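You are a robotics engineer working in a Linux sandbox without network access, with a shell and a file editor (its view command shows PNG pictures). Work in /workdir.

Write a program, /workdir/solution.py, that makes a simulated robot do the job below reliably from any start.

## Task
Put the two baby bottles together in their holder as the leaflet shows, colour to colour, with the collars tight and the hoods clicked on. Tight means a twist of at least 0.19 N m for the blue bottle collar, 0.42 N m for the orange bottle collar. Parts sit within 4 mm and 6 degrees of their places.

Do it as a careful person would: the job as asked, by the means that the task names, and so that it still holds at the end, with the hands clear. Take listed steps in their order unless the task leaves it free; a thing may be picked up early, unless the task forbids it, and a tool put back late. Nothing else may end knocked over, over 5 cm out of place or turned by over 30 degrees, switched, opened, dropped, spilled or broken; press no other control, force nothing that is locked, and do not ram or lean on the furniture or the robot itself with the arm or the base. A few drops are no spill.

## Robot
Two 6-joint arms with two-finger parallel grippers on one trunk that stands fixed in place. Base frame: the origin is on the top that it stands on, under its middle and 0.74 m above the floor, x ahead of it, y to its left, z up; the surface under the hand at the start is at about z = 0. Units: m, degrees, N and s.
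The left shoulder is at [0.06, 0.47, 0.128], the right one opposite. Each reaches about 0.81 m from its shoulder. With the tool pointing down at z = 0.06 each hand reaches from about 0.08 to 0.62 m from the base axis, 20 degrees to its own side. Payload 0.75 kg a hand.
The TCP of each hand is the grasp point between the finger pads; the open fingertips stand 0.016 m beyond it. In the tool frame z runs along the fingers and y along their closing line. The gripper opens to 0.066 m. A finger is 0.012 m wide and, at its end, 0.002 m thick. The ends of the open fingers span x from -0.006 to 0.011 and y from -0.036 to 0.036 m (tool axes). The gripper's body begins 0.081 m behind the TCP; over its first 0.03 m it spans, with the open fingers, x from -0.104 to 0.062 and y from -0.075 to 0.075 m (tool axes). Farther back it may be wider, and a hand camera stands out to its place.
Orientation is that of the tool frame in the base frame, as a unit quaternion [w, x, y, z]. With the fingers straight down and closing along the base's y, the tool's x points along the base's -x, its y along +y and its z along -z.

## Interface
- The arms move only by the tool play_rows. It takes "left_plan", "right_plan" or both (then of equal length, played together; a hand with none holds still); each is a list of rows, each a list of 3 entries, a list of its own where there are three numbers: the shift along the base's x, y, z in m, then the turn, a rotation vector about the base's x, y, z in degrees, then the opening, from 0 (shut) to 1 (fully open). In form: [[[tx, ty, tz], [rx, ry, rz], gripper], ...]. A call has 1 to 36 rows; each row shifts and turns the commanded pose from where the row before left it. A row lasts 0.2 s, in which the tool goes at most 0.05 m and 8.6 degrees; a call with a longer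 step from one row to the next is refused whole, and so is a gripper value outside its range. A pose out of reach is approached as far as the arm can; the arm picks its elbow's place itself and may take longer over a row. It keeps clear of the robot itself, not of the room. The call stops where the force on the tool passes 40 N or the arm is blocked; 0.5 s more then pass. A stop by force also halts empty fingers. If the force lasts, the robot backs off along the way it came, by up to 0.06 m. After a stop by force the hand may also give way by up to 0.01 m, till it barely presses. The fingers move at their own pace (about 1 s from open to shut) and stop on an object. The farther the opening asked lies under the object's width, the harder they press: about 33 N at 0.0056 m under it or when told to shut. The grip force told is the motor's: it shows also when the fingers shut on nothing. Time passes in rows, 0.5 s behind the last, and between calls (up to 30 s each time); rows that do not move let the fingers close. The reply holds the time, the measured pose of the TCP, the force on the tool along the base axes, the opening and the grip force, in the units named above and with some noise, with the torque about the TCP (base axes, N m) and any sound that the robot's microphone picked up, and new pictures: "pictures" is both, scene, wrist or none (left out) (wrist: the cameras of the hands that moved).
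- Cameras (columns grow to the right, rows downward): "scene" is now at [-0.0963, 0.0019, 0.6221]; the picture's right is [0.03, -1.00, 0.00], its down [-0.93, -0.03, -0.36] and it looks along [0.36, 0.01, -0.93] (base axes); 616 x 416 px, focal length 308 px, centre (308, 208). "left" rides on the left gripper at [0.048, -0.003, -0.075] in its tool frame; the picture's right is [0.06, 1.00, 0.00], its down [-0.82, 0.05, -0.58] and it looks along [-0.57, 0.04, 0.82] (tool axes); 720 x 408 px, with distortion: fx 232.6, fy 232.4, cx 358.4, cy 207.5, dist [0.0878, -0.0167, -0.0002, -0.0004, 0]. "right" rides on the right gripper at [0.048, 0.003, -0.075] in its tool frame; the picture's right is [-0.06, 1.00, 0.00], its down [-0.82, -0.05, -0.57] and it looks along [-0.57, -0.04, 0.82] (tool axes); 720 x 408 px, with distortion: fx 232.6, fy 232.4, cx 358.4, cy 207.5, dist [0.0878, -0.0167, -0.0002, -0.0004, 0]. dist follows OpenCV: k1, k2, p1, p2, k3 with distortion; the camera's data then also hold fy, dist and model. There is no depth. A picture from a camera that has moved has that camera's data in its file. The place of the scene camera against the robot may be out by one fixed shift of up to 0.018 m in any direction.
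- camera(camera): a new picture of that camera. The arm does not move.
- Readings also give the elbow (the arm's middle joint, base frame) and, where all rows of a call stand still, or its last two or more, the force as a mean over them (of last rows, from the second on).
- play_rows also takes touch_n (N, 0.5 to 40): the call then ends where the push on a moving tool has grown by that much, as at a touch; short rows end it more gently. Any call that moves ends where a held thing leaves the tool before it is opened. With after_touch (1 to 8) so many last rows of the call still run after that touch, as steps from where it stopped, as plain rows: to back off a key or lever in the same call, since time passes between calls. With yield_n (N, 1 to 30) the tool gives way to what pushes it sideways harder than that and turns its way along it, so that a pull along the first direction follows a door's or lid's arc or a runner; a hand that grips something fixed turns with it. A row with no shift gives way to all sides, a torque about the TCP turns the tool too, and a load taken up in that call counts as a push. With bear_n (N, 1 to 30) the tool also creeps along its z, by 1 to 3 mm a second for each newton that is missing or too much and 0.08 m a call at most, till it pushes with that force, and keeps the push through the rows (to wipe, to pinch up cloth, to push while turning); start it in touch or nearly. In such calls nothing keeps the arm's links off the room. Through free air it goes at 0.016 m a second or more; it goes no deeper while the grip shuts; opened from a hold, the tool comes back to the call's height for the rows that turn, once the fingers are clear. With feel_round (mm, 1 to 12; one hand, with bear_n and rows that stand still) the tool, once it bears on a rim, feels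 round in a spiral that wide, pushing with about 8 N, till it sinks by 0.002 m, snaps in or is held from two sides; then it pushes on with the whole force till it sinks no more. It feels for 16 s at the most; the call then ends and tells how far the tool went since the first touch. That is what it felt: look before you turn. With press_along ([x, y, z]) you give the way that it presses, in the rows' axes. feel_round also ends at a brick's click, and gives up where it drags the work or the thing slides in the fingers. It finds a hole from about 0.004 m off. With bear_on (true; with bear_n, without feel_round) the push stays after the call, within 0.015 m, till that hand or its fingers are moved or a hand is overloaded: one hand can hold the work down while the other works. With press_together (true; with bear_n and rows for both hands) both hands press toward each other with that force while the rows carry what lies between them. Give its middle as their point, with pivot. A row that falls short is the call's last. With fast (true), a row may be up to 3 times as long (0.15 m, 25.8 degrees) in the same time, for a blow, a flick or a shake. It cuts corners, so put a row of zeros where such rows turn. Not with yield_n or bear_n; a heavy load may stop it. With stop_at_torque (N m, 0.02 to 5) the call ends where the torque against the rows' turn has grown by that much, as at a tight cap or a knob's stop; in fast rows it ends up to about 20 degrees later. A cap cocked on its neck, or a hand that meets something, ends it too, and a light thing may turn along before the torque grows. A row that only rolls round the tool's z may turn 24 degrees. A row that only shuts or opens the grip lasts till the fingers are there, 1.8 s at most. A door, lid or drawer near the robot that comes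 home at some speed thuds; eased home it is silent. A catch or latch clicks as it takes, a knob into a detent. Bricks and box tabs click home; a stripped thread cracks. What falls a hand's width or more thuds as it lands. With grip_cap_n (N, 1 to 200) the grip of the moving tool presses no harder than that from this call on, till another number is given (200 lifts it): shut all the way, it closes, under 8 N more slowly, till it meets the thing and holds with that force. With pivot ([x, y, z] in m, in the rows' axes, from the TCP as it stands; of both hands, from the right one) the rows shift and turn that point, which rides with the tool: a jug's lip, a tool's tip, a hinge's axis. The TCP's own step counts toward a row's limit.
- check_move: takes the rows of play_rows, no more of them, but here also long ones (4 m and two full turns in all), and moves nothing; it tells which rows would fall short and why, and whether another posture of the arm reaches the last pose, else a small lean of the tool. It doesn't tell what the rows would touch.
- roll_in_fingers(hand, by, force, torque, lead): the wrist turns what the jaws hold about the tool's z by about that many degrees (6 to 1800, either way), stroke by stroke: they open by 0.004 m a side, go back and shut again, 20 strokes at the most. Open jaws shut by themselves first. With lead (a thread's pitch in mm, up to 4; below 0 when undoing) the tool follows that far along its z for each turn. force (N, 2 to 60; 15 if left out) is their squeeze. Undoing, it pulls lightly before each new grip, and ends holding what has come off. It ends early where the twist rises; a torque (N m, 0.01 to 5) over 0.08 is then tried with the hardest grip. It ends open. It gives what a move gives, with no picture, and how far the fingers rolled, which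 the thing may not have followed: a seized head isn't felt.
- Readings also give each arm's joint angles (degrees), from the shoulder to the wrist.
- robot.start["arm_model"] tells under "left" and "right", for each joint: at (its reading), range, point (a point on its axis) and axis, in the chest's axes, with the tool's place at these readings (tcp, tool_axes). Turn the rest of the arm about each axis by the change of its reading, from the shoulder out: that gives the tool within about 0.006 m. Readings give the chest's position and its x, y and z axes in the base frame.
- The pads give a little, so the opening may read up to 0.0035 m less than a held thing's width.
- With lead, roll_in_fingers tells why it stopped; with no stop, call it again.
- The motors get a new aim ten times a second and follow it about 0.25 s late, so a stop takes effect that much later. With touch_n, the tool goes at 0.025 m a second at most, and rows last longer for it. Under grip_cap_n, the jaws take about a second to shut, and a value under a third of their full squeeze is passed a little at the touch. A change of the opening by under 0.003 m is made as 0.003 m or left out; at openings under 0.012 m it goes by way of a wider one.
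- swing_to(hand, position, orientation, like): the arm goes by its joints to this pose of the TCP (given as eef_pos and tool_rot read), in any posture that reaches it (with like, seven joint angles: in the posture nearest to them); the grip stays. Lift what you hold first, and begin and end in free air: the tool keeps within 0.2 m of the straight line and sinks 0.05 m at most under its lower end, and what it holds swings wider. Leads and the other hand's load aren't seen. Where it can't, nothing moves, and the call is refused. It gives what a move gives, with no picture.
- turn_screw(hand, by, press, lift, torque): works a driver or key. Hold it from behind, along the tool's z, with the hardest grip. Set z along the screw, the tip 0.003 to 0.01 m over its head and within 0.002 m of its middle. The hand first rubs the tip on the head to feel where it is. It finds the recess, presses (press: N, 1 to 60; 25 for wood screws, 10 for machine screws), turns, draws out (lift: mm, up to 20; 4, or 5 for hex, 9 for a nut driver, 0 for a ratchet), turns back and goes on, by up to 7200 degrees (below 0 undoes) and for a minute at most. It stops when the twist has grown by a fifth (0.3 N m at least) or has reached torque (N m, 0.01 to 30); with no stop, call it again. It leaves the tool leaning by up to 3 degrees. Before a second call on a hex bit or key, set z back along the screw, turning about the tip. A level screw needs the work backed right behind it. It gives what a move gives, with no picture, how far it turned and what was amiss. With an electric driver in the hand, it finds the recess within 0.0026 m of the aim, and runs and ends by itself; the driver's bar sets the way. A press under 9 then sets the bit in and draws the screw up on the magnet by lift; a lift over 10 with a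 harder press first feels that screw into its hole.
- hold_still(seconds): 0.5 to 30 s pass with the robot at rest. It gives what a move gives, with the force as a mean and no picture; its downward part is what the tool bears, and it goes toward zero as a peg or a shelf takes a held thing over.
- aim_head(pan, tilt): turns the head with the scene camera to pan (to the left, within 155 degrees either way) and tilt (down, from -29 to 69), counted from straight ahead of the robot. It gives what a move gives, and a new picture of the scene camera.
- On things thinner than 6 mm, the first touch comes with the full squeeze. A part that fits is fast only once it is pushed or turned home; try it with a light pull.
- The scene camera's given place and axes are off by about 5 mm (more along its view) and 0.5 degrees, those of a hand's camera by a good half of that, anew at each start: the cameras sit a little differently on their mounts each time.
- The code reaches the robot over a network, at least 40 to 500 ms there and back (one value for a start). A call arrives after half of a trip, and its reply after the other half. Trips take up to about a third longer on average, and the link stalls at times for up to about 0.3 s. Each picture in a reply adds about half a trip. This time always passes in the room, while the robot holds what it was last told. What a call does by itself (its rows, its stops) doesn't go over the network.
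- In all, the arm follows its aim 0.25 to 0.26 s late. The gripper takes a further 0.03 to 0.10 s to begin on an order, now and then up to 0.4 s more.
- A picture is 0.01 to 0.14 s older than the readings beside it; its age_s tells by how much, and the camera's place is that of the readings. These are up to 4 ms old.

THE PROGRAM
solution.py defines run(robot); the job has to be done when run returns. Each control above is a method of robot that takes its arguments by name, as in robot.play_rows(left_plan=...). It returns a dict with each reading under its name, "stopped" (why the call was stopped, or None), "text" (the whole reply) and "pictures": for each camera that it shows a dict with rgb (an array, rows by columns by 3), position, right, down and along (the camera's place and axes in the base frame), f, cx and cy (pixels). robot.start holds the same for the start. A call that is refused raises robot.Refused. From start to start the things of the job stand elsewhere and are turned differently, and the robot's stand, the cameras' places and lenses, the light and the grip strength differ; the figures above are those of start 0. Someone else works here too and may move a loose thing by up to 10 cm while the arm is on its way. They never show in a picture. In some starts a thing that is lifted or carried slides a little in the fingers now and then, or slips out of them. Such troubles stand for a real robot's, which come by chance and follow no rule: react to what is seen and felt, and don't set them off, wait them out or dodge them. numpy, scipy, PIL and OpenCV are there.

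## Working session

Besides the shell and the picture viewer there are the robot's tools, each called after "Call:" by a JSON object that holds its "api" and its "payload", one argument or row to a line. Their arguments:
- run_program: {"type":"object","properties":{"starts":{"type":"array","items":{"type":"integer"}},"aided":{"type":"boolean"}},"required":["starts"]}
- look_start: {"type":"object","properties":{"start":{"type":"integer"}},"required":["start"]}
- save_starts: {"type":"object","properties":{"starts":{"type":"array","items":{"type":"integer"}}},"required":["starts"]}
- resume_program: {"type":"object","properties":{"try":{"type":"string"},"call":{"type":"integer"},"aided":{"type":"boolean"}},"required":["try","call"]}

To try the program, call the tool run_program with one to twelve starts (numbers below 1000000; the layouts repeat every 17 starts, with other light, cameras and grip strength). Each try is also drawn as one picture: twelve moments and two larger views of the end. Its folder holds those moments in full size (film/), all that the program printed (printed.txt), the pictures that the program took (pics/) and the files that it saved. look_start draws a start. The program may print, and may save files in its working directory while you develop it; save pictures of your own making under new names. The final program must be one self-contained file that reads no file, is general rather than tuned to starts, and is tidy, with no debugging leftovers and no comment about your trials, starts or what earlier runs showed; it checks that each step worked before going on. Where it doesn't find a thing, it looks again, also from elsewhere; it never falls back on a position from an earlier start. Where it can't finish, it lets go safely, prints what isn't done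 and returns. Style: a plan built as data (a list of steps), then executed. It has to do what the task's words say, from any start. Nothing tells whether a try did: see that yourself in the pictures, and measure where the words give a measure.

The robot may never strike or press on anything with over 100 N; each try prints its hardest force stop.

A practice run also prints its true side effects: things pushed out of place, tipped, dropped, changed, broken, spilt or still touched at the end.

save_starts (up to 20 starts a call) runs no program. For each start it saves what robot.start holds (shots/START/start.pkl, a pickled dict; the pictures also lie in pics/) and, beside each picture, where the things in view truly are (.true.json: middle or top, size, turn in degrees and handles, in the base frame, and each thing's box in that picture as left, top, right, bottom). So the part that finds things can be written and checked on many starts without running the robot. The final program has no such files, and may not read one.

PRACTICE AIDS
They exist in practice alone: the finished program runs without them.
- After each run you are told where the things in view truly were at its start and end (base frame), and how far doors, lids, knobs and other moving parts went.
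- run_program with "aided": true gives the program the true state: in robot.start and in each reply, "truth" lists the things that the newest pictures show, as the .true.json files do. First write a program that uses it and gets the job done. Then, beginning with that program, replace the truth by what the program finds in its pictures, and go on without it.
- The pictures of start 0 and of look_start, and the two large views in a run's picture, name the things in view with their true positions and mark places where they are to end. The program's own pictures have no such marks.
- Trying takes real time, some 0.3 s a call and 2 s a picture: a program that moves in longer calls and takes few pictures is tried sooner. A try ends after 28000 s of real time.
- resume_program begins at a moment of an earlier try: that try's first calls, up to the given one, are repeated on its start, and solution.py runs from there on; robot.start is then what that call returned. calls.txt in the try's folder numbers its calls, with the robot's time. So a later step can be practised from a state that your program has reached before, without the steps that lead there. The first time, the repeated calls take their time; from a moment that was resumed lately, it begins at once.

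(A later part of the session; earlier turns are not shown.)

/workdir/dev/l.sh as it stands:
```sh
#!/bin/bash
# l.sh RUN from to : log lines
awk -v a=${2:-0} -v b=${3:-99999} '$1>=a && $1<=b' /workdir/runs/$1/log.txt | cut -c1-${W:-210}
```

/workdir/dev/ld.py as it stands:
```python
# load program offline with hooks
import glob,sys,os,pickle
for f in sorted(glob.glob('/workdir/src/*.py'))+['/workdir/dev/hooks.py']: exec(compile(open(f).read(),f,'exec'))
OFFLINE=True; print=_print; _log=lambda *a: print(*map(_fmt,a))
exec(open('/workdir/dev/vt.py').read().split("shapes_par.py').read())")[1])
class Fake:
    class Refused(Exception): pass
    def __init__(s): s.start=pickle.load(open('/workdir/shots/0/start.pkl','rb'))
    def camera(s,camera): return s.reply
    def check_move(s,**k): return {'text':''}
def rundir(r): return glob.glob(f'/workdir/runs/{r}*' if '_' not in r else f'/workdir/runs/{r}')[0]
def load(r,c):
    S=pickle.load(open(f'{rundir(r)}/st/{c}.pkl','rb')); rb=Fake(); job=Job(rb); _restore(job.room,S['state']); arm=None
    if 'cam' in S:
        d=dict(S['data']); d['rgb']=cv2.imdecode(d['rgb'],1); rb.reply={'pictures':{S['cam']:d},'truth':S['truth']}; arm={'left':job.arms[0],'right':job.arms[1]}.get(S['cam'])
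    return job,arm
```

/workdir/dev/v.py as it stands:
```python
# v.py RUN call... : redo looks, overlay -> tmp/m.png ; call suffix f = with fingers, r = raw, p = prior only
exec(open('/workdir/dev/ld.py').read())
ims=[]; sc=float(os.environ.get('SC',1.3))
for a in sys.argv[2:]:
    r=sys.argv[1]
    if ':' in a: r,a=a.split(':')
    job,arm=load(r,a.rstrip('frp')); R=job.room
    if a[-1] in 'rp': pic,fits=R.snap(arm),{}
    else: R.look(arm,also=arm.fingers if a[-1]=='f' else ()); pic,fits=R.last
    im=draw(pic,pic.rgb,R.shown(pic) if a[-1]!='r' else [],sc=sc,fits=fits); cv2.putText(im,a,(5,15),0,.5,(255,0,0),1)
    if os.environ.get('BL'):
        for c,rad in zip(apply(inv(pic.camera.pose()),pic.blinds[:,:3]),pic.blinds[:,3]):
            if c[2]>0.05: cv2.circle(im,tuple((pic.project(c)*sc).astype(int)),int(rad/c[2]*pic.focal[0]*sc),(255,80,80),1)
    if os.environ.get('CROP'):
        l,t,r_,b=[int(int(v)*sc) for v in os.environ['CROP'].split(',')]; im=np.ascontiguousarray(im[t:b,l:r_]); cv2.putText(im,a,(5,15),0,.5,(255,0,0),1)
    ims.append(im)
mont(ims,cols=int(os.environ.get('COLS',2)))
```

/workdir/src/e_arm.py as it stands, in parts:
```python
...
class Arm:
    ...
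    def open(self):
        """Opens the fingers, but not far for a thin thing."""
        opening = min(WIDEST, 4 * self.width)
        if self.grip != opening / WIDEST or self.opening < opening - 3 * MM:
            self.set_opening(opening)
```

Call:
{"api": "run_program", "payload": {
  "starts": [33,36,17,18,20,21,22,23],
  "aided": true
}}

```text
start 33: the program ran to its end; ended at 2312 s after 756 calls; force stops 0; side effects: none; picture: runs/037_start33/film.png
truly, at the start (base frame, m): bottle holder middle [0.25, 0.058, 0.015], turned 58.0 degrees; blue baby bottle middle [0.055, 0.118, 0.058], turned -68.0 degrees; bottle teat middle [0.045, 0.315, 0.021], turned 16.0 degrees; orange baby bottle middle [0.034, -0.224, 0.058], turned 55.0 degrees; bottle teat middle [0.286, -0.257, 0.021], turned -8.0 degrees; orange handle ring middle [0.281, -0.14, 0.025], turned -179.0 degrees; blue bottle collar middle [0.204, -0.297, 0.009], turned -22.0 degrees; blue bottle hood middle [0.144, 0.304, 0.022], turned -176.0 degrees; orange bottle collar middle [0.07, 0.201, 0.009], turned -71.0 degrees; orange bottle hood middle [0.271, -0.384, 0.022], turned -80.0 degrees; leaflet middle [0.47, -0.055, 0.133], turned -92.0 degrees; mug middle [0.53, 0.52, 0.048], turned -50.0 degrees
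truly, at the end (base frame, m): bottle holder middle [0.251, 0.058, 0.015], turned 57.0 degrees; blue baby bottle middle [0.284, 0.108, 0.064], turned -79.0 degrees; bottle teat middle [0.285, 0.108, 0.137], turned -17.0 degrees; orange baby bottle middle [0.218, 0.007, 0.064], turned 22.0 degrees; bottle teat middle [0.218, 0.007, 0.137], turned 17.0 degrees; orange handle ring middle [0.218, 0.008, 0.085], turned -123.0 degrees; blue bottle collar middle [0.284, 0.108, 0.119], turned 111.0 degrees; blue bottle hood middle [0.144, 0.304, 0.022], turned -176.0 degrees; orange bottle hood middle [0.271, -0.384, 0.022], turned -80.0 degrees; mug middle [0.53, 0.52, 0.048], turned -50.0 degrees; leaflet middle [0.47, -0.055, 0.133], turned -92.0 degrees
94 Trying to fit the handle ring: the handle ring has moved
270 Trying to fit the orange collar: dev drop
341 Trying to fit the orange collar: the orange collar is nowhere to be seen
410 Trying to fit the orange collar: the orange collar is nowhere to be seen
479 Trying to fit the orange collar: the orange collar is nowhere to be seen
548 Trying to fit the orange collar: the orange collar is nowhere to be seen
617 Trying to fit the orange collar: the orange collar is nowhere to be seen
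686 Trying to fit the orange collar: the orange collar is nowhere to be seen
755 Trying to fit the orange collar: the orange collar is nowhere to be seen
756 Not done: fit the orange collar, screw the orange collar, align the handle ring, tighten the blue collar, tighten the orange collar, align the handle ring, fit 
756 pics 218 real 2436 cpu 409

start 36: the program ran to its end; ended at 1325 s after 603 calls; force stops 0; side effects: none; picture: runs/037_start36/film.png
truly, at the start (base frame, m): bottle holder middle [0.158, 0.047, 0.015], turned 99.0 degrees; blue baby bottle middle [0.024, 0.12, 0.058], turned 76.0 degrees; bottle teat middle [0.276, 0.097, 0.021], turned -133.0 degrees; orange baby bottle middle [0.041, -0.168, 0.058], turned 0.0 degrees; bottle teat middle [0.238, -0.211, 0.021], turned -121.0 degrees; orange handle ring middle [0.43, -0.283, 0.025], turned 179.0 degrees; blue bottle collar middle [-0.007, -0.322, 0.009], turned -41.0 degrees; blue bottle hood middle [0.212, 0.222, 0.022], turned -106.0 degrees; orange bottle collar middle [0.272, 0.332, 0.009], turned 72.0 degrees; orange bottle hood middle [0.123, -0.337, 0.022], turned -132.0 degrees; leaflet middle [0.461, 0.058, 0.133], turned -93.0 degrees
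truly, at the end (base frame, m): bottle holder middle [0.158, 0.047, 0.015], turned 98.0 degrees; blue baby bottle middle [0.15, 0.105, 0.064], turned 11.0 degrees; orange baby bottle middle [0.167, -0.013, 0.064], turned -6.0 degrees; orange handle ring middle [0.167, -0.013, 0.085], turned -84.0 degrees; blue bottle collar middle [0.15, 0.105, 0.119], turned 75.0 degrees; blue bottle hood middle [0.15, 0.105, 0.143], turned -51.0 degrees; orange bottle collar middle [0.167, -0.013, 0.118], turned 19.0 degrees; orange bottle hood middle [0.167, -0.013, 0.143], turned -48.0 degrees; mug middle [0.53, 0.52, 0.048], turned -50.0 degrees; leaflet middle [0.461, 0.058, 0.133], turned -93.0 degrees
444 Trying to fit the blue hood: dev drop
603 Both bottles are put together.
603 pics 132 real 1673 cpu 116

start 17: the program ran to its end; ended at 1583 s after 661 calls; force stops 0; side effects: none; picture: runs/037_start17/film.png
truly, at the start (base frame, m): bottle holder middle [0.133, -0.049, 0.015], turned -91.0 degrees; blue baby bottle middle [0.117, 0.133, 0.058], turned 179.0 degrees; bottle teat middle [0.097, 0.241, 0.021], turned 99.0 degrees; orange baby bottle middle [0.24, -0.238, 0.058], turned 61.0 degrees; bottle teat middle [0.014, -0.147, 0.021], turned 0.0 degrees; orange handle ring middle [0.157, -0.336, 0.025], turned -180.0 degrees; blue bottle collar middle [0.245, -0.15, 0.009], turned -111.0 degrees; blue bottle hood middle [0.247, 0.182, 0.022], turned 15.0 degrees; orange bottle collar middle [0.151, 0.319, 0.009], turned -113.0 degrees; orange bottle hood middle [-0.003, -0.253, 0.022], turned 128.0 degrees; leaflet middle [0.405, -0.119, 0.133], turned -88.0 degrees; mug middle [0.48, 0.47, 0.048], turned -50.0 degrees
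truly, at the end (base frame, m): bottle holder middle [0.133, -0.049, 0.015], turned -92.0 degrees; blue baby bottle middle [0.135, 0.011, 0.064], turned 106.0 degrees; orange baby bottle middle [0.132, -0.107, 0.064], turned -51.0 degrees; bottle teat middle [0.131, -0.107, 0.137], turned -67.0 degrees; orange handle ring middle [0.131, -0.107, 0.085], turned -92.0 degrees; blue bottle collar middle [0.135, 0.011, 0.119], turned -155.0 degrees; blue bottle hood middle [0.135, 0.011, 0.143], turned 1.0 degrees; orange bottle collar middle [0.132, -0.107, 0.118], turned 70.0 degrees; orange bottle hood middle [0.132, -0.107, 0.143], turned 138.0 degrees; mug middle [0.48, 0.47, 0.048], turned -50.0 degrees; leaflet middle [0.407, -0.119, 0.133], turned -87.0 degrees
73 Trying to fit the orange bottle: dev drop
569 Trying to fit the orange hood: dev drop
661 Both bottles are put together.
661 pics 149 real 2005 cpu 137

start 18: the program ran to its end; ended at 610 s after 260 calls; force stops 0; side effects: none; picture: runs/037_start18/film.png
truly, at the start (base frame, m): bottle holder middle [0.188, -0.098, 0.015], turned -89.0 degrees; blue baby bottle middle [0.07, 0.126, 0.058], turned 123.0 degrees; bottle teat middle [0.064, 0.237, 0.021], turned -154.0 degrees; orange baby bottle middle [0.309, -0.204, 0.058], turned -161.0 degrees; bottle teat middle [0.075, -0.242, 0.021], turned -31.0 degrees; orange handle ring middle [0.246, -0.494, 0.025], turned 132.0 degrees; blue bottle collar middle [0.119, -0.329, 0.009], turned -84.0 degrees; blue bottle hood middle [0.208, 0.282, 0.022], turned 79.0 degrees; orange bottle collar middle [0.296, 0.14, 0.009], turned -34.0 degrees; orange bottle hood middle [0.333, -0.29, 0.022], turned -177.0 degrees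; leaflet middle [0.487, -0.166, 0.133], turned -92.0 degrees
truly, at the end (base frame, m): bottle holder middle [0.185, -0.107, 0.015], turned -89.0 degrees; blue baby bottle middle [0.183, -0.048, 0.064], turned 140.0 degrees; bottle teat middle [0.174, 0.022, 0.024], turned -164.0 degrees; orange baby bottle middle [0.186, -0.166, 0.064], turned -144.0 degrees; bottle teat middle [0.075, -0.242, 0.021], turned -31.0 degrees; orange handle ring middle [0.186, -0.165, 0.085], turned -89.0 degrees; blue bottle collar middle [0.119, -0.329, 0.009], turned -84.0 degrees; blue bottle hood middle [0.208, 0.282, 0.022], turned 79.0 degrees; orange bottle collar middle [0.296, 0.14, 0.009], turned -34.0 degrees; orange bottle hood middle [0.333, -0.29, 0.022], turned -177.0 degrees; mug middle [0.53, 0.42, 0.048], turned -50.0 degrees; leaflet middle [0.487, -0.166, 0.133], turned -92.0 degrees
141 Trying to fit the blue teat: dev drop
156 Trying to fit the blue teat: the blue teat is not where it was
173 Trying to fit the blue teat: the blue teat is not where it was
182 Trying to fit the blue teat: no hand can take the blue teat
199 Trying to fit the blue teat: the fingers missed the blue teat
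220 Trying to fit the blue teat: the fingers missed the blue teat
241 Trying to fit the blue teat: the blue teat is not where it was
256 Trying to fit the blue teat: the blue teat is not where it was
260 Not done: fit the blue teat, fit the orange teat, fit the blue collar, screw the blue collar, fit the orange collar, screw the orange collar, align the handle r
260 pics 62 real 611 cpu 60

start 20: the program ran to its end; ended at 2749 s after 931 calls; force stops 0; side effects: none; picture: runs/037_start20/film.png
truly, at the start (base frame, m): bottle holder middle [0.175, -0.029, 0.015], turned 102.0 degrees; blue baby bottle middle [0.077, 0.231, 0.058], turned -172.0 degrees; bottle teat middle [0.323, 0.273, 0.021], turned -180.0 degrees; orange baby bottle middle [0.315, -0.087, 0.058], turned 165.0 degrees; bottle teat middle [0.208, 0.135, 0.021], turned -7.0 degrees; orange handle ring middle [0.218, -0.243, 0.025], turned 173.0 degrees; blue bottle collar middle [0.22, -0.464, 0.009], turned -30.0 degrees; blue bottle hood middle [0.24, 0.274, 0.022], turned 40.0 degrees; orange bottle collar middle [0.311, 0.102, 0.009], turned 94.0 degrees; orange bottle hood middle [0.063, -0.21, 0.022], turned 36.0 degrees; leaflet middle [0.491, -0.05, 0.133], turned -97.0 degrees; mug middle [0.53, 0.52, 0.048], turned -50.0 degrees
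truly, at the end (base frame, m): bottle holder middle [0.175, -0.029, 0.015], turned 102.0 degrees; blue baby bottle middle [0.163, 0.03, 0.064], turned -160.0 degrees; bottle teat middle [0.163, 0.03, 0.137], turned 132.0 degrees; orange baby bottle middle [0.187, -0.087, 0.064], turned -90.0 degrees; bottle teat middle [0.188, -0.087, 0.137], turned -23.0 degrees; orange handle ring middle [0.187, -0.087, 0.085], turned -78.0 degrees; blue bottle collar middle [0.124, 0.084, 0.013], turned 146.0 degrees; blue bottle hood middle [0.24, 0.274, 0.022], turned 40.0 degrees; orange bottle collar middle [0.311, 0.102, 0.009], turned 94.0 degrees; orange bottle hood middle [0.05, -0.239, 0.022], turned 34.0 degrees; mug middle [0.53, 0.52, 0.048], turned -50.0 degrees
101 Trying to fit the handle ring: dev drop
110 Trying to fit the handle ring: the orange bottle is not in its place
169 Trying to fit the orange bottle: the orange bottle is not where it was
409 Trying to fit the blue collar: dev drop
486 Trying to fit the blue collar: the blue collar is nowhere to be seen
560 Trying to fit the blue collar: the blue collar is nowhere to be seen
634 Trying to fit the blue collar: the blue collar is nowhere to be seen
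708 Trying to fit the blue collar: the blue collar is nowhere to be seen
782 Trying to fit the blue collar: the blue collar is nowhere to be seen
856 Trying to fit the blue collar: the blue collar is nowhere to be seen
930 Trying to fit the blue collar: the blue collar is nowhere to be seen
931 Not done: fit the blue collar, screw the blue collar, fit the orange collar, screw the orange collar, align the handle ring, tighten the blue collar, tighten th
931 pics 257 real 2792 cpu 401

start 21: the program ran to its end; ended at 1508 s after 645 calls; force stops 0; side effects: none; picture: runs/037_start21/film.png
truly, at the start (base frame, m): bottle holder middle [0.185, 0.138, 0.015], turned -86.0 degrees; blue baby bottle middle [0.292, -0.033, 0.058], turned 179.0 degrees; bottle teat middle [0.209, 0.512, 0.021], turned -112.0 degrees; orange baby bottle middle [0.15, -0.247, 0.058], turned -159.0 degrees; bottle teat middle [0.091, -0.006, 0.021], turned -169.0 degrees; orange handle ring middle [-0.011, -0.218, 0.025], turned -105.0 degrees; blue bottle collar middle [0.272, -0.197, 0.009], turned 49.0 degrees; blue bottle hood middle [0.295, 0.242, 0.022], turned 37.0 degrees; orange bottle collar middle [0.286, 0.354, 0.009], turned -19.0 degrees; orange bottle hood middle [0.085, -0.118, 0.022], turned -115.0 degrees; leaflet middle [0.491, 0.051, 0.133], turned -96.0 degrees
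truly, at the end (base frame, m): bottle holder middle [0.185, 0.139, 0.015], turned -87.0 degrees; blue baby bottle middle [0.183, 0.199, 0.064], turned 89.0 degrees; orange baby bottle middle [0.19, 0.08, 0.064], turned 110.0 degrees; orange handle ring middle [0.189, 0.079, 0.085], turned -87.0 degrees; blue bottle collar middle [0.183, 0.199, 0.119], turned -25.0 degrees; blue bottle hood middle [0.183, 0.199, 0.143], turned 11.0 degrees; orange bottle collar middle [0.19, 0.08, 0.118], turned -64.0 degrees; orange bottle hood middle [0.19, 0.08, 0.143], turned -98.0 degrees; mug middle [0.53, 0.62, 0.048], turned -50.0 degrees
70 Trying to fit the orange bottle: dev drop
341 Trying to fit the orange collar: dev drop
645 Both bottles are put together.
645 pics 143 real 1880 cpu 117

start 22: the program ran to its end; ended at 1299 s after 573 calls; force stops 0; side effects: none; picture: runs/037_start22/film.png
truly, at the start (base frame, m): bottle holder middle [0.174, -0.012, 0.015], turned -85.0 degrees; blue baby bottle middle [0.042, 0.118, 0.058], turned 82.0 degrees; bottle teat middle [0.282, -0.044, 0.021], turned 91.0 degrees; orange baby bottle middle [0.282, 0.072, 0.058], turned -6.0 degrees; bottle teat middle [0.075, -0.126, 0.021], turned 15.0 degrees; orange handle ring middle [0.161, -0.219, 0.025], turned -108.0 degrees; blue bottle collar middle [0.031, -0.334, 0.009], turned 180.0 degrees; blue bottle hood middle [0.256, 0.179, 0.022], turned -167.0 degrees; orange bottle collar middle [0.157, 0.25, 0.009], turned -148.0 degrees; orange bottle hood middle [0.256, -0.3, 0.022], turned 130.0 degrees; leaflet middle [0.446, 0.024, 0.133], turned -89.0 degrees
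truly, at the end (base frame, m): bottle holder middle [0.175, -0.012, 0.015], turned -85.0 degrees; blue baby bottle middle [0.17, 0.048, 0.064], turned 36.0 degrees; orange baby bottle middle [0.181, -0.072, 0.064], turned -20.0 degrees; bottle teat middle [0.182, -0.072, 0.137], turned 14.0 degrees; orange handle ring middle [0.182, -0.071, 0.085], turned -86.0 degrees; blue bottle collar middle [0.17, 0.048, 0.119], turned -152.0 degrees; blue bottle hood middle [0.17, 0.048, 0.143], turned -175.0 degrees; orange bottle collar middle [0.181, -0.072, 0.118], turned -162.0 degrees; orange bottle hood middle [0.181, -0.072, 0.143], turned 162.0 degrees; mug middle [0.53, 0.52, 0.048], turned -50.0 degrees
115 Trying to fit the handle ring: dev drop
487 Trying to fit the blue hood: dev drop
573 Both bottles are put together.
573 pics 126 real 1622 cpu 109

start 23: the program ran to its end; ended at 1891 s after 734 calls; force stops 0; side effects: none; picture: runs/037_start23/film.png
truly, at the start (base frame, m): bottle holder middle [0.193, 0.08, 0.015], turned 72.0 degrees; blue baby bottle middle [0.258, 0.386, 0.058], turned 55.0 degrees; bottle teat middle [0.038, 0.21, 0.021], turned -57.0 degrees; orange baby bottle middle [0.322, -0.084, 0.058], turned 103.0 degrees; bottle teat middle [0.058, -0.173, 0.021], turned -170.0 degrees; orange handle ring middle [0.221, -0.435, 0.025], turned -127.0 degrees; blue bottle collar middle [0.038, -0.281, 0.009], turned 71.0 degrees; blue bottle hood middle [0.137, 0.299, 0.022], turned -37.0 degrees; orange bottle collar middle [0.244, 0.275, 0.009], turned -22.0 degrees; orange bottle hood middle [0.181, -0.138, 0.022], turned -61.0 degrees; leaflet middle [0.488, -0.024, 0.133], turned -93.0 degrees; mug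 middle [0.53, 0.52, 0.048], turned -50.0 degrees
truly, at the end (base frame, m): bottle holder middle [0.192, 0.08, 0.015], turned 72.0 degrees; blue baby bottle middle [0.209, 0.137, 0.064], turned -42.0 degrees; orange baby bottle middle [0.175, 0.021, 0.064], turned 115.0 degrees; orange handle ring middle [0.175, 0.021, 0.085], turned -108.0 degrees; blue bottle collar middle [0.209, 0.137, 0.119], turned 131.0 degrees; blue bottle hood middle [0.209, 0.137, 0.143], turned -39.0 degrees; orange bottle collar middle [0.175, 0.021, 0.118], turned -54.0 degrees; orange bottle hood middle [0.175, 0.021, 0.143], turned 178.0 degrees; mug middle [0.53, 0.52, 0.048], turned -50.0 degrees
43 Trying to fit the blue bottle: dev drop
197 Trying to fit the orange teat: dev drop
546 Trying to fit the orange hood: dev drop
570 Trying to fit the orange hood: the orange hood is not where it was
619 Trying to fit the orange hood: the orange hood is not where it was
633 Trying to fit the orange hood: the orange hood is not where it was
734 Both bottles are put together.
734 pics 165 real 2308 cpu 179
```

```bash
cd /workdir && export OMP_NUM_THREADS=1 OPENBLAS_NUM_THREADS=1 && cp -r src tmp/src_037; W=170 dev/l.sh 037_start20 405 430 | grep -v guess; W=170 dev/l.sh 037_start33 268 285 | grep -v guess;  W=190 dev/l.sh 037_start18 141 260 | grep -v "guess\|settle\| go \|STEP"
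```

```text
405 go right [0.141, 0.057, 0.189] allowed 0 corners 4  ends 0.03334 0.01514
408    !! ['heard: thud']
409 PRINT Trying to fit the blue collar: dev drop
411 STEP 6 fit blue collar pics 96 t 1118 cpu 213.8
411 go right [0.3, -0.43, 0.268] allowed 0 corners 2  ends 0.04551 0.1672
414 look scene n=10 oteat 0.68 
415 go left [0.112, 0.15, 0.094] allowed 0 corners 2  ends 0.1684 0.03613
418 look left n=4 bcoll 0.50 [0.5, 4.2, 12.1] t90.1/166 
418 examined blue collar 0.5 [np.float64(90.1)]
418 go left [0.3, 0.43, 0.268] allowed 0 corners 2  ends 0.03368 0.1672
419 go left [0.2, 0.35, 0.228] allowed 0 corners 2  ends 0.1666 0.2247
422 look left n=3  UNKNOWN bcoll
422 go right [0.2, -0.35, 0.228] allowed 0 corners 2  ends 0.1656 0.2247
425 look right n=3  UNKNOWN bcoll
425 go left [0.3, 0.43, 0.268] allowed 0 corners 2  ends 0.225 0.1672
426 go right [0.3, -0.43, 0.268] allowed 0 corners 2  ends 0.2248 0.1672
428 look scene n=10 oteat 0.64; bcoll 0.00 [0.4, 4.2, 12.1] t90.1/166 UNKNOWN bcoll
428 go left [0.08, 0.27, 0.228] allowed 0 corners 2  ends 0.1665 0.1858
269    !! ['heard: thud']
270 PRINT Trying to fit the orange collar: dev drop
272 STEP 8 fit orange collar pics 64 t 613.9 cpu 37.12
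272 go left [0.3, 0.43, 0.268] allowed 0 corners 2  ends 0.04644 0.1672
274 look scene n=9  UNKNOWN ocoll
274 go left [0.2, 0.35, 0.228] allowed 0 corners 2  ends 0.1679 0.2247
277 look left n=7 hold 0.62; mug 0.70 UNKNOWN ocoll
277 go right [0.2, -0.35, 0.228] allowed 0 corners 2  ends 0.1693 0.2247
280 look right n=7  UNKNOWN ocoll
280 go left [0.3, 0.43, 0.268] allowed 0 corners 2  ends 0.2249 0.1672
281 go right [0.3, -0.43, 0.268] allowed 0 corners 2  ends 0.2248 0.1672
283 look scene n=9  UNKNOWN ocoll
283 go left [0.08, 0.27, 0.228] allowed 0 corners 2  ends 0.1669 0.1858
141 PRINT Trying to fit the blue teat: dev drop
146 look scene n=10 bteat 0.91 [6.5, -0.7, -12.0] t111.0/33 
150 look left n=8 bteat 0.75 [5.3, -15.8, -12.0] t111.0/33 
150 examined blue teat 0.7544 [np.float64(111.0)]
151 offer blue teat 48.04 left pitch 136 goal [0.32, 0.02] 111
155 look left n=6 bteat 0.47 [3.4, -16.0, -12.0] t111.0/33; bbott 0.99 [0.6, -1.2, -0.3] t0.1/0 
156 look left n=6 bteat 0.39 [3.3, -16.1, -12.0] t111.0/33; bbott 0.99 [0.6, -1.3, -0.4] t0.1/0 
156 PRINT Trying to fit the blue teat: the blue teat is not where it was
160 look scene n=10 bteat 0.89 [3.9, -16.2, -11.9] t111.0/33 
164 look left n=8 bteat 0.61 [1.2, -10.5, -4.5] t0.0/33 
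164 examined blue teat 0.6102 [np.float64(0.0)]
165 offer blue teat 2.386 left pitch 20 goal None 0
169 look left n=4 bteat 0.56 [0.6, -10.8, -4.5] t0.1/33; bbott 0.99 [0.7, -1.1, -0.3] t0.0/0 
172 look left n=4 bteat 0.37 [0.5, -10.8, -4.5] t0.1/33; bbott 0.93 [0.6, -1.0, -0.2] t0.2/0; hold 0.64 [1.3, -0.3, 0.1] t0.1/0 
173 look left n=4 bteat 0.36 [0.3, -10.7, -4.5] t0.2/33; bbott 1.00 [0.4, 0.1, -0.1] t0.2/0; hold 0.71 [0.8, 0.7, 0.1] t0.1/0 
173 PRINT Trying to fit the blue teat: the blue teat is not where it was
177 look scene n=10 bteat 0.68; mug 0.65 
181 look left n=8 bteat 0.78 [2.7, -17.2, -18.6] t127.8/33 
181 examined blue teat 0.7833 [np.float64(127.8)]
182 PRINT Trying to fit the blue teat: no hand can take the blue teat
184 look scene n=10 bteat 0.59 [5.8, -14.8, -18.1] t127.4/33 
184 offer blue teat 52.56 left pitch 152 goal [0.32, -0.1] 111
188 look left n=7 bteat 1.00 [3.4, -17.4, -19.9] t131.2/33; bbott 0.99 [0.5, -0.8, -0.0] t0.2/0 
191 look left n=5 bteat 0.77 [3.4, -18.3, -21.1] t132.1/33; bbott 1.00 [0.5, -0.6, -0.0] t0.1/0; hold 0.96 [1.1, -0.1, 0.1] t0.1/0 
199 closed blue teat 0.0613
199 PRINT Trying to fit the blue teat: the fingers missed the blue teat
204 look scene n=9 hring 0.43; bteat 0.71 [2.8, -14.2, -21.0] t132.0/28; bbott 0.57 
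208 look left n=7 bteat 0.98 [2.5, -15.7, -21.0] t132.0/28; ocoll 0.96 [0.1, 0.4, -0.4] t0.0/0 
208 examined blue teat 0.9836 [np.float64(132.0)]
209 offer blue teat 54.39 left pitch 160 goal [0.1, 0.08] 111
213 look left n=6 bteat 0.85 [2.5, -15.9, -21.0] t132.0/28; bbott 0.97 [0.5, -0.3, -0.0] t0.1/0 
217 look left n=6 bteat 0.59 [2.8, -16.9, -21.0] t132.0/28; bbott 1.00 [0.4, -0.4, -0.1] t0.1/0; hold 0.95 [1.2, 0.2, 0.1] t0.1/0 
220 closed blue teat 0.0322
220 PRINT Trying to fit the blue teat: the fingers missed the blue teat
226 look scene n=9 hring 0.34; bteat 0.77 [3.4, -11.7, -20.0] t132.0/15; bbott 0.46 
230 look left n=7 bteat 0.75 [2.3, -8.5, -11.0] t111.0/15; ocoll 0.92 [0.2, 0.4, -0.4] t0.0/0; hold 0.67; ohood 0.61; bcoll 0.41 
230 examined blue teat 0.75 [np.float64(111.0)]
235 look right n=9 hring 0.99 [1.7, -0.9, -0.1] t0.3/0 yaw0.6; oteat 0.00 
235 examined handle ring 0.9915 [np.float64(0.2), np.float64(0.3)]
236 offer blue teat 47.71 left pitch 128 goal [0.1, 0.08] 111
240 look left n=3 bteat 0.08 [2.2, -8.5, -11.0] t111.0/15; bbott 1.00 [0.6, -0.6, -0.0] t0.1/0; hold 0.85 [1.4, -1.0, 0.1] t0.1/0 
241 look left n=3 bteat 0.07 [2.2, -8.5, -11.0] t111.0/15; bbott 1.00 [0.6, -0.6, -0.0] t0.1/0; hold 0.86 [1.4, -0.9, 0.1] t0.1/0 
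241 PRINT Trying to fit the blue teat: the blue teat is not where it was
245 look scene n=10 bteat 0.68 [-0.3, -11.7, -11.0] t111.1/15 
249 look left n=7 bteat 0.79 [0.2, -9.6, -11.0] t111.1/15; ocoll 0.88 [0.0, 0.5, -0.4] t0.0/0 
249 examined blue teat 0.7869 [np.float64(111.1)]
250 offer blue teat 48.73 right pitch 120 goal [0.32, -0.08] 111
255 look right n=5 bteat 0.12 [0.1, -9.7, -11.0] t111.1/15; bbott 1.00 [0.5, -0.5, -0.1] t0.1/0; hold 0.85 [1.3, -0.9, 0.1] t0.1/0 
256 look right n=5 bteat 0.14 [0.1, -9.7, -11.0] t111.1/15; bbott 1.00 [0.4, -0.6, -0.1] t0.1/0; hold 0.87 [1.3, -1.0, 0.1] t0.1/0 
256 PRINT Trying to fit the blue teat: the blue teat is not where it was
260 PRINT Not done: fit the blue teat, fit the orange teat, fit the blue collar, screw the blue collar, fit the orange collar, screw the orange collar, align the handle ring, tighten the blu
260 PRINT pics 62 real 611 cpu 60
```

```bash
cd /workdir && export OMP_NUM_THREADS=1 OPENBLAS_NUM_THREADS=1 && rm -f tmp/m.png && python3 dev/v.py 037_start20 414 418 >/dev/null && mv tmp/m.png tmp/a.png && python3 dev/v.py 037_start33 274 277 >/dev/null && mv tmp/m.png tmp/b.png && python3 dev/v.py 037_start18 146 150 > /dev/null && python3 - <<'E'
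from PIL import Image
ims=[Image.open(f'/workdir/tmp/{n}.png') for n in 'abm']
W=max(i.width for i in ims); o=Image.new('RGB',(W,sum(i.height for i in ims))); y=0
for i in ims: o.paste(i,(0,y)); y+=i.height
o.save('/workdir/tmp/m.png')
E
```

```text
(no output)
```

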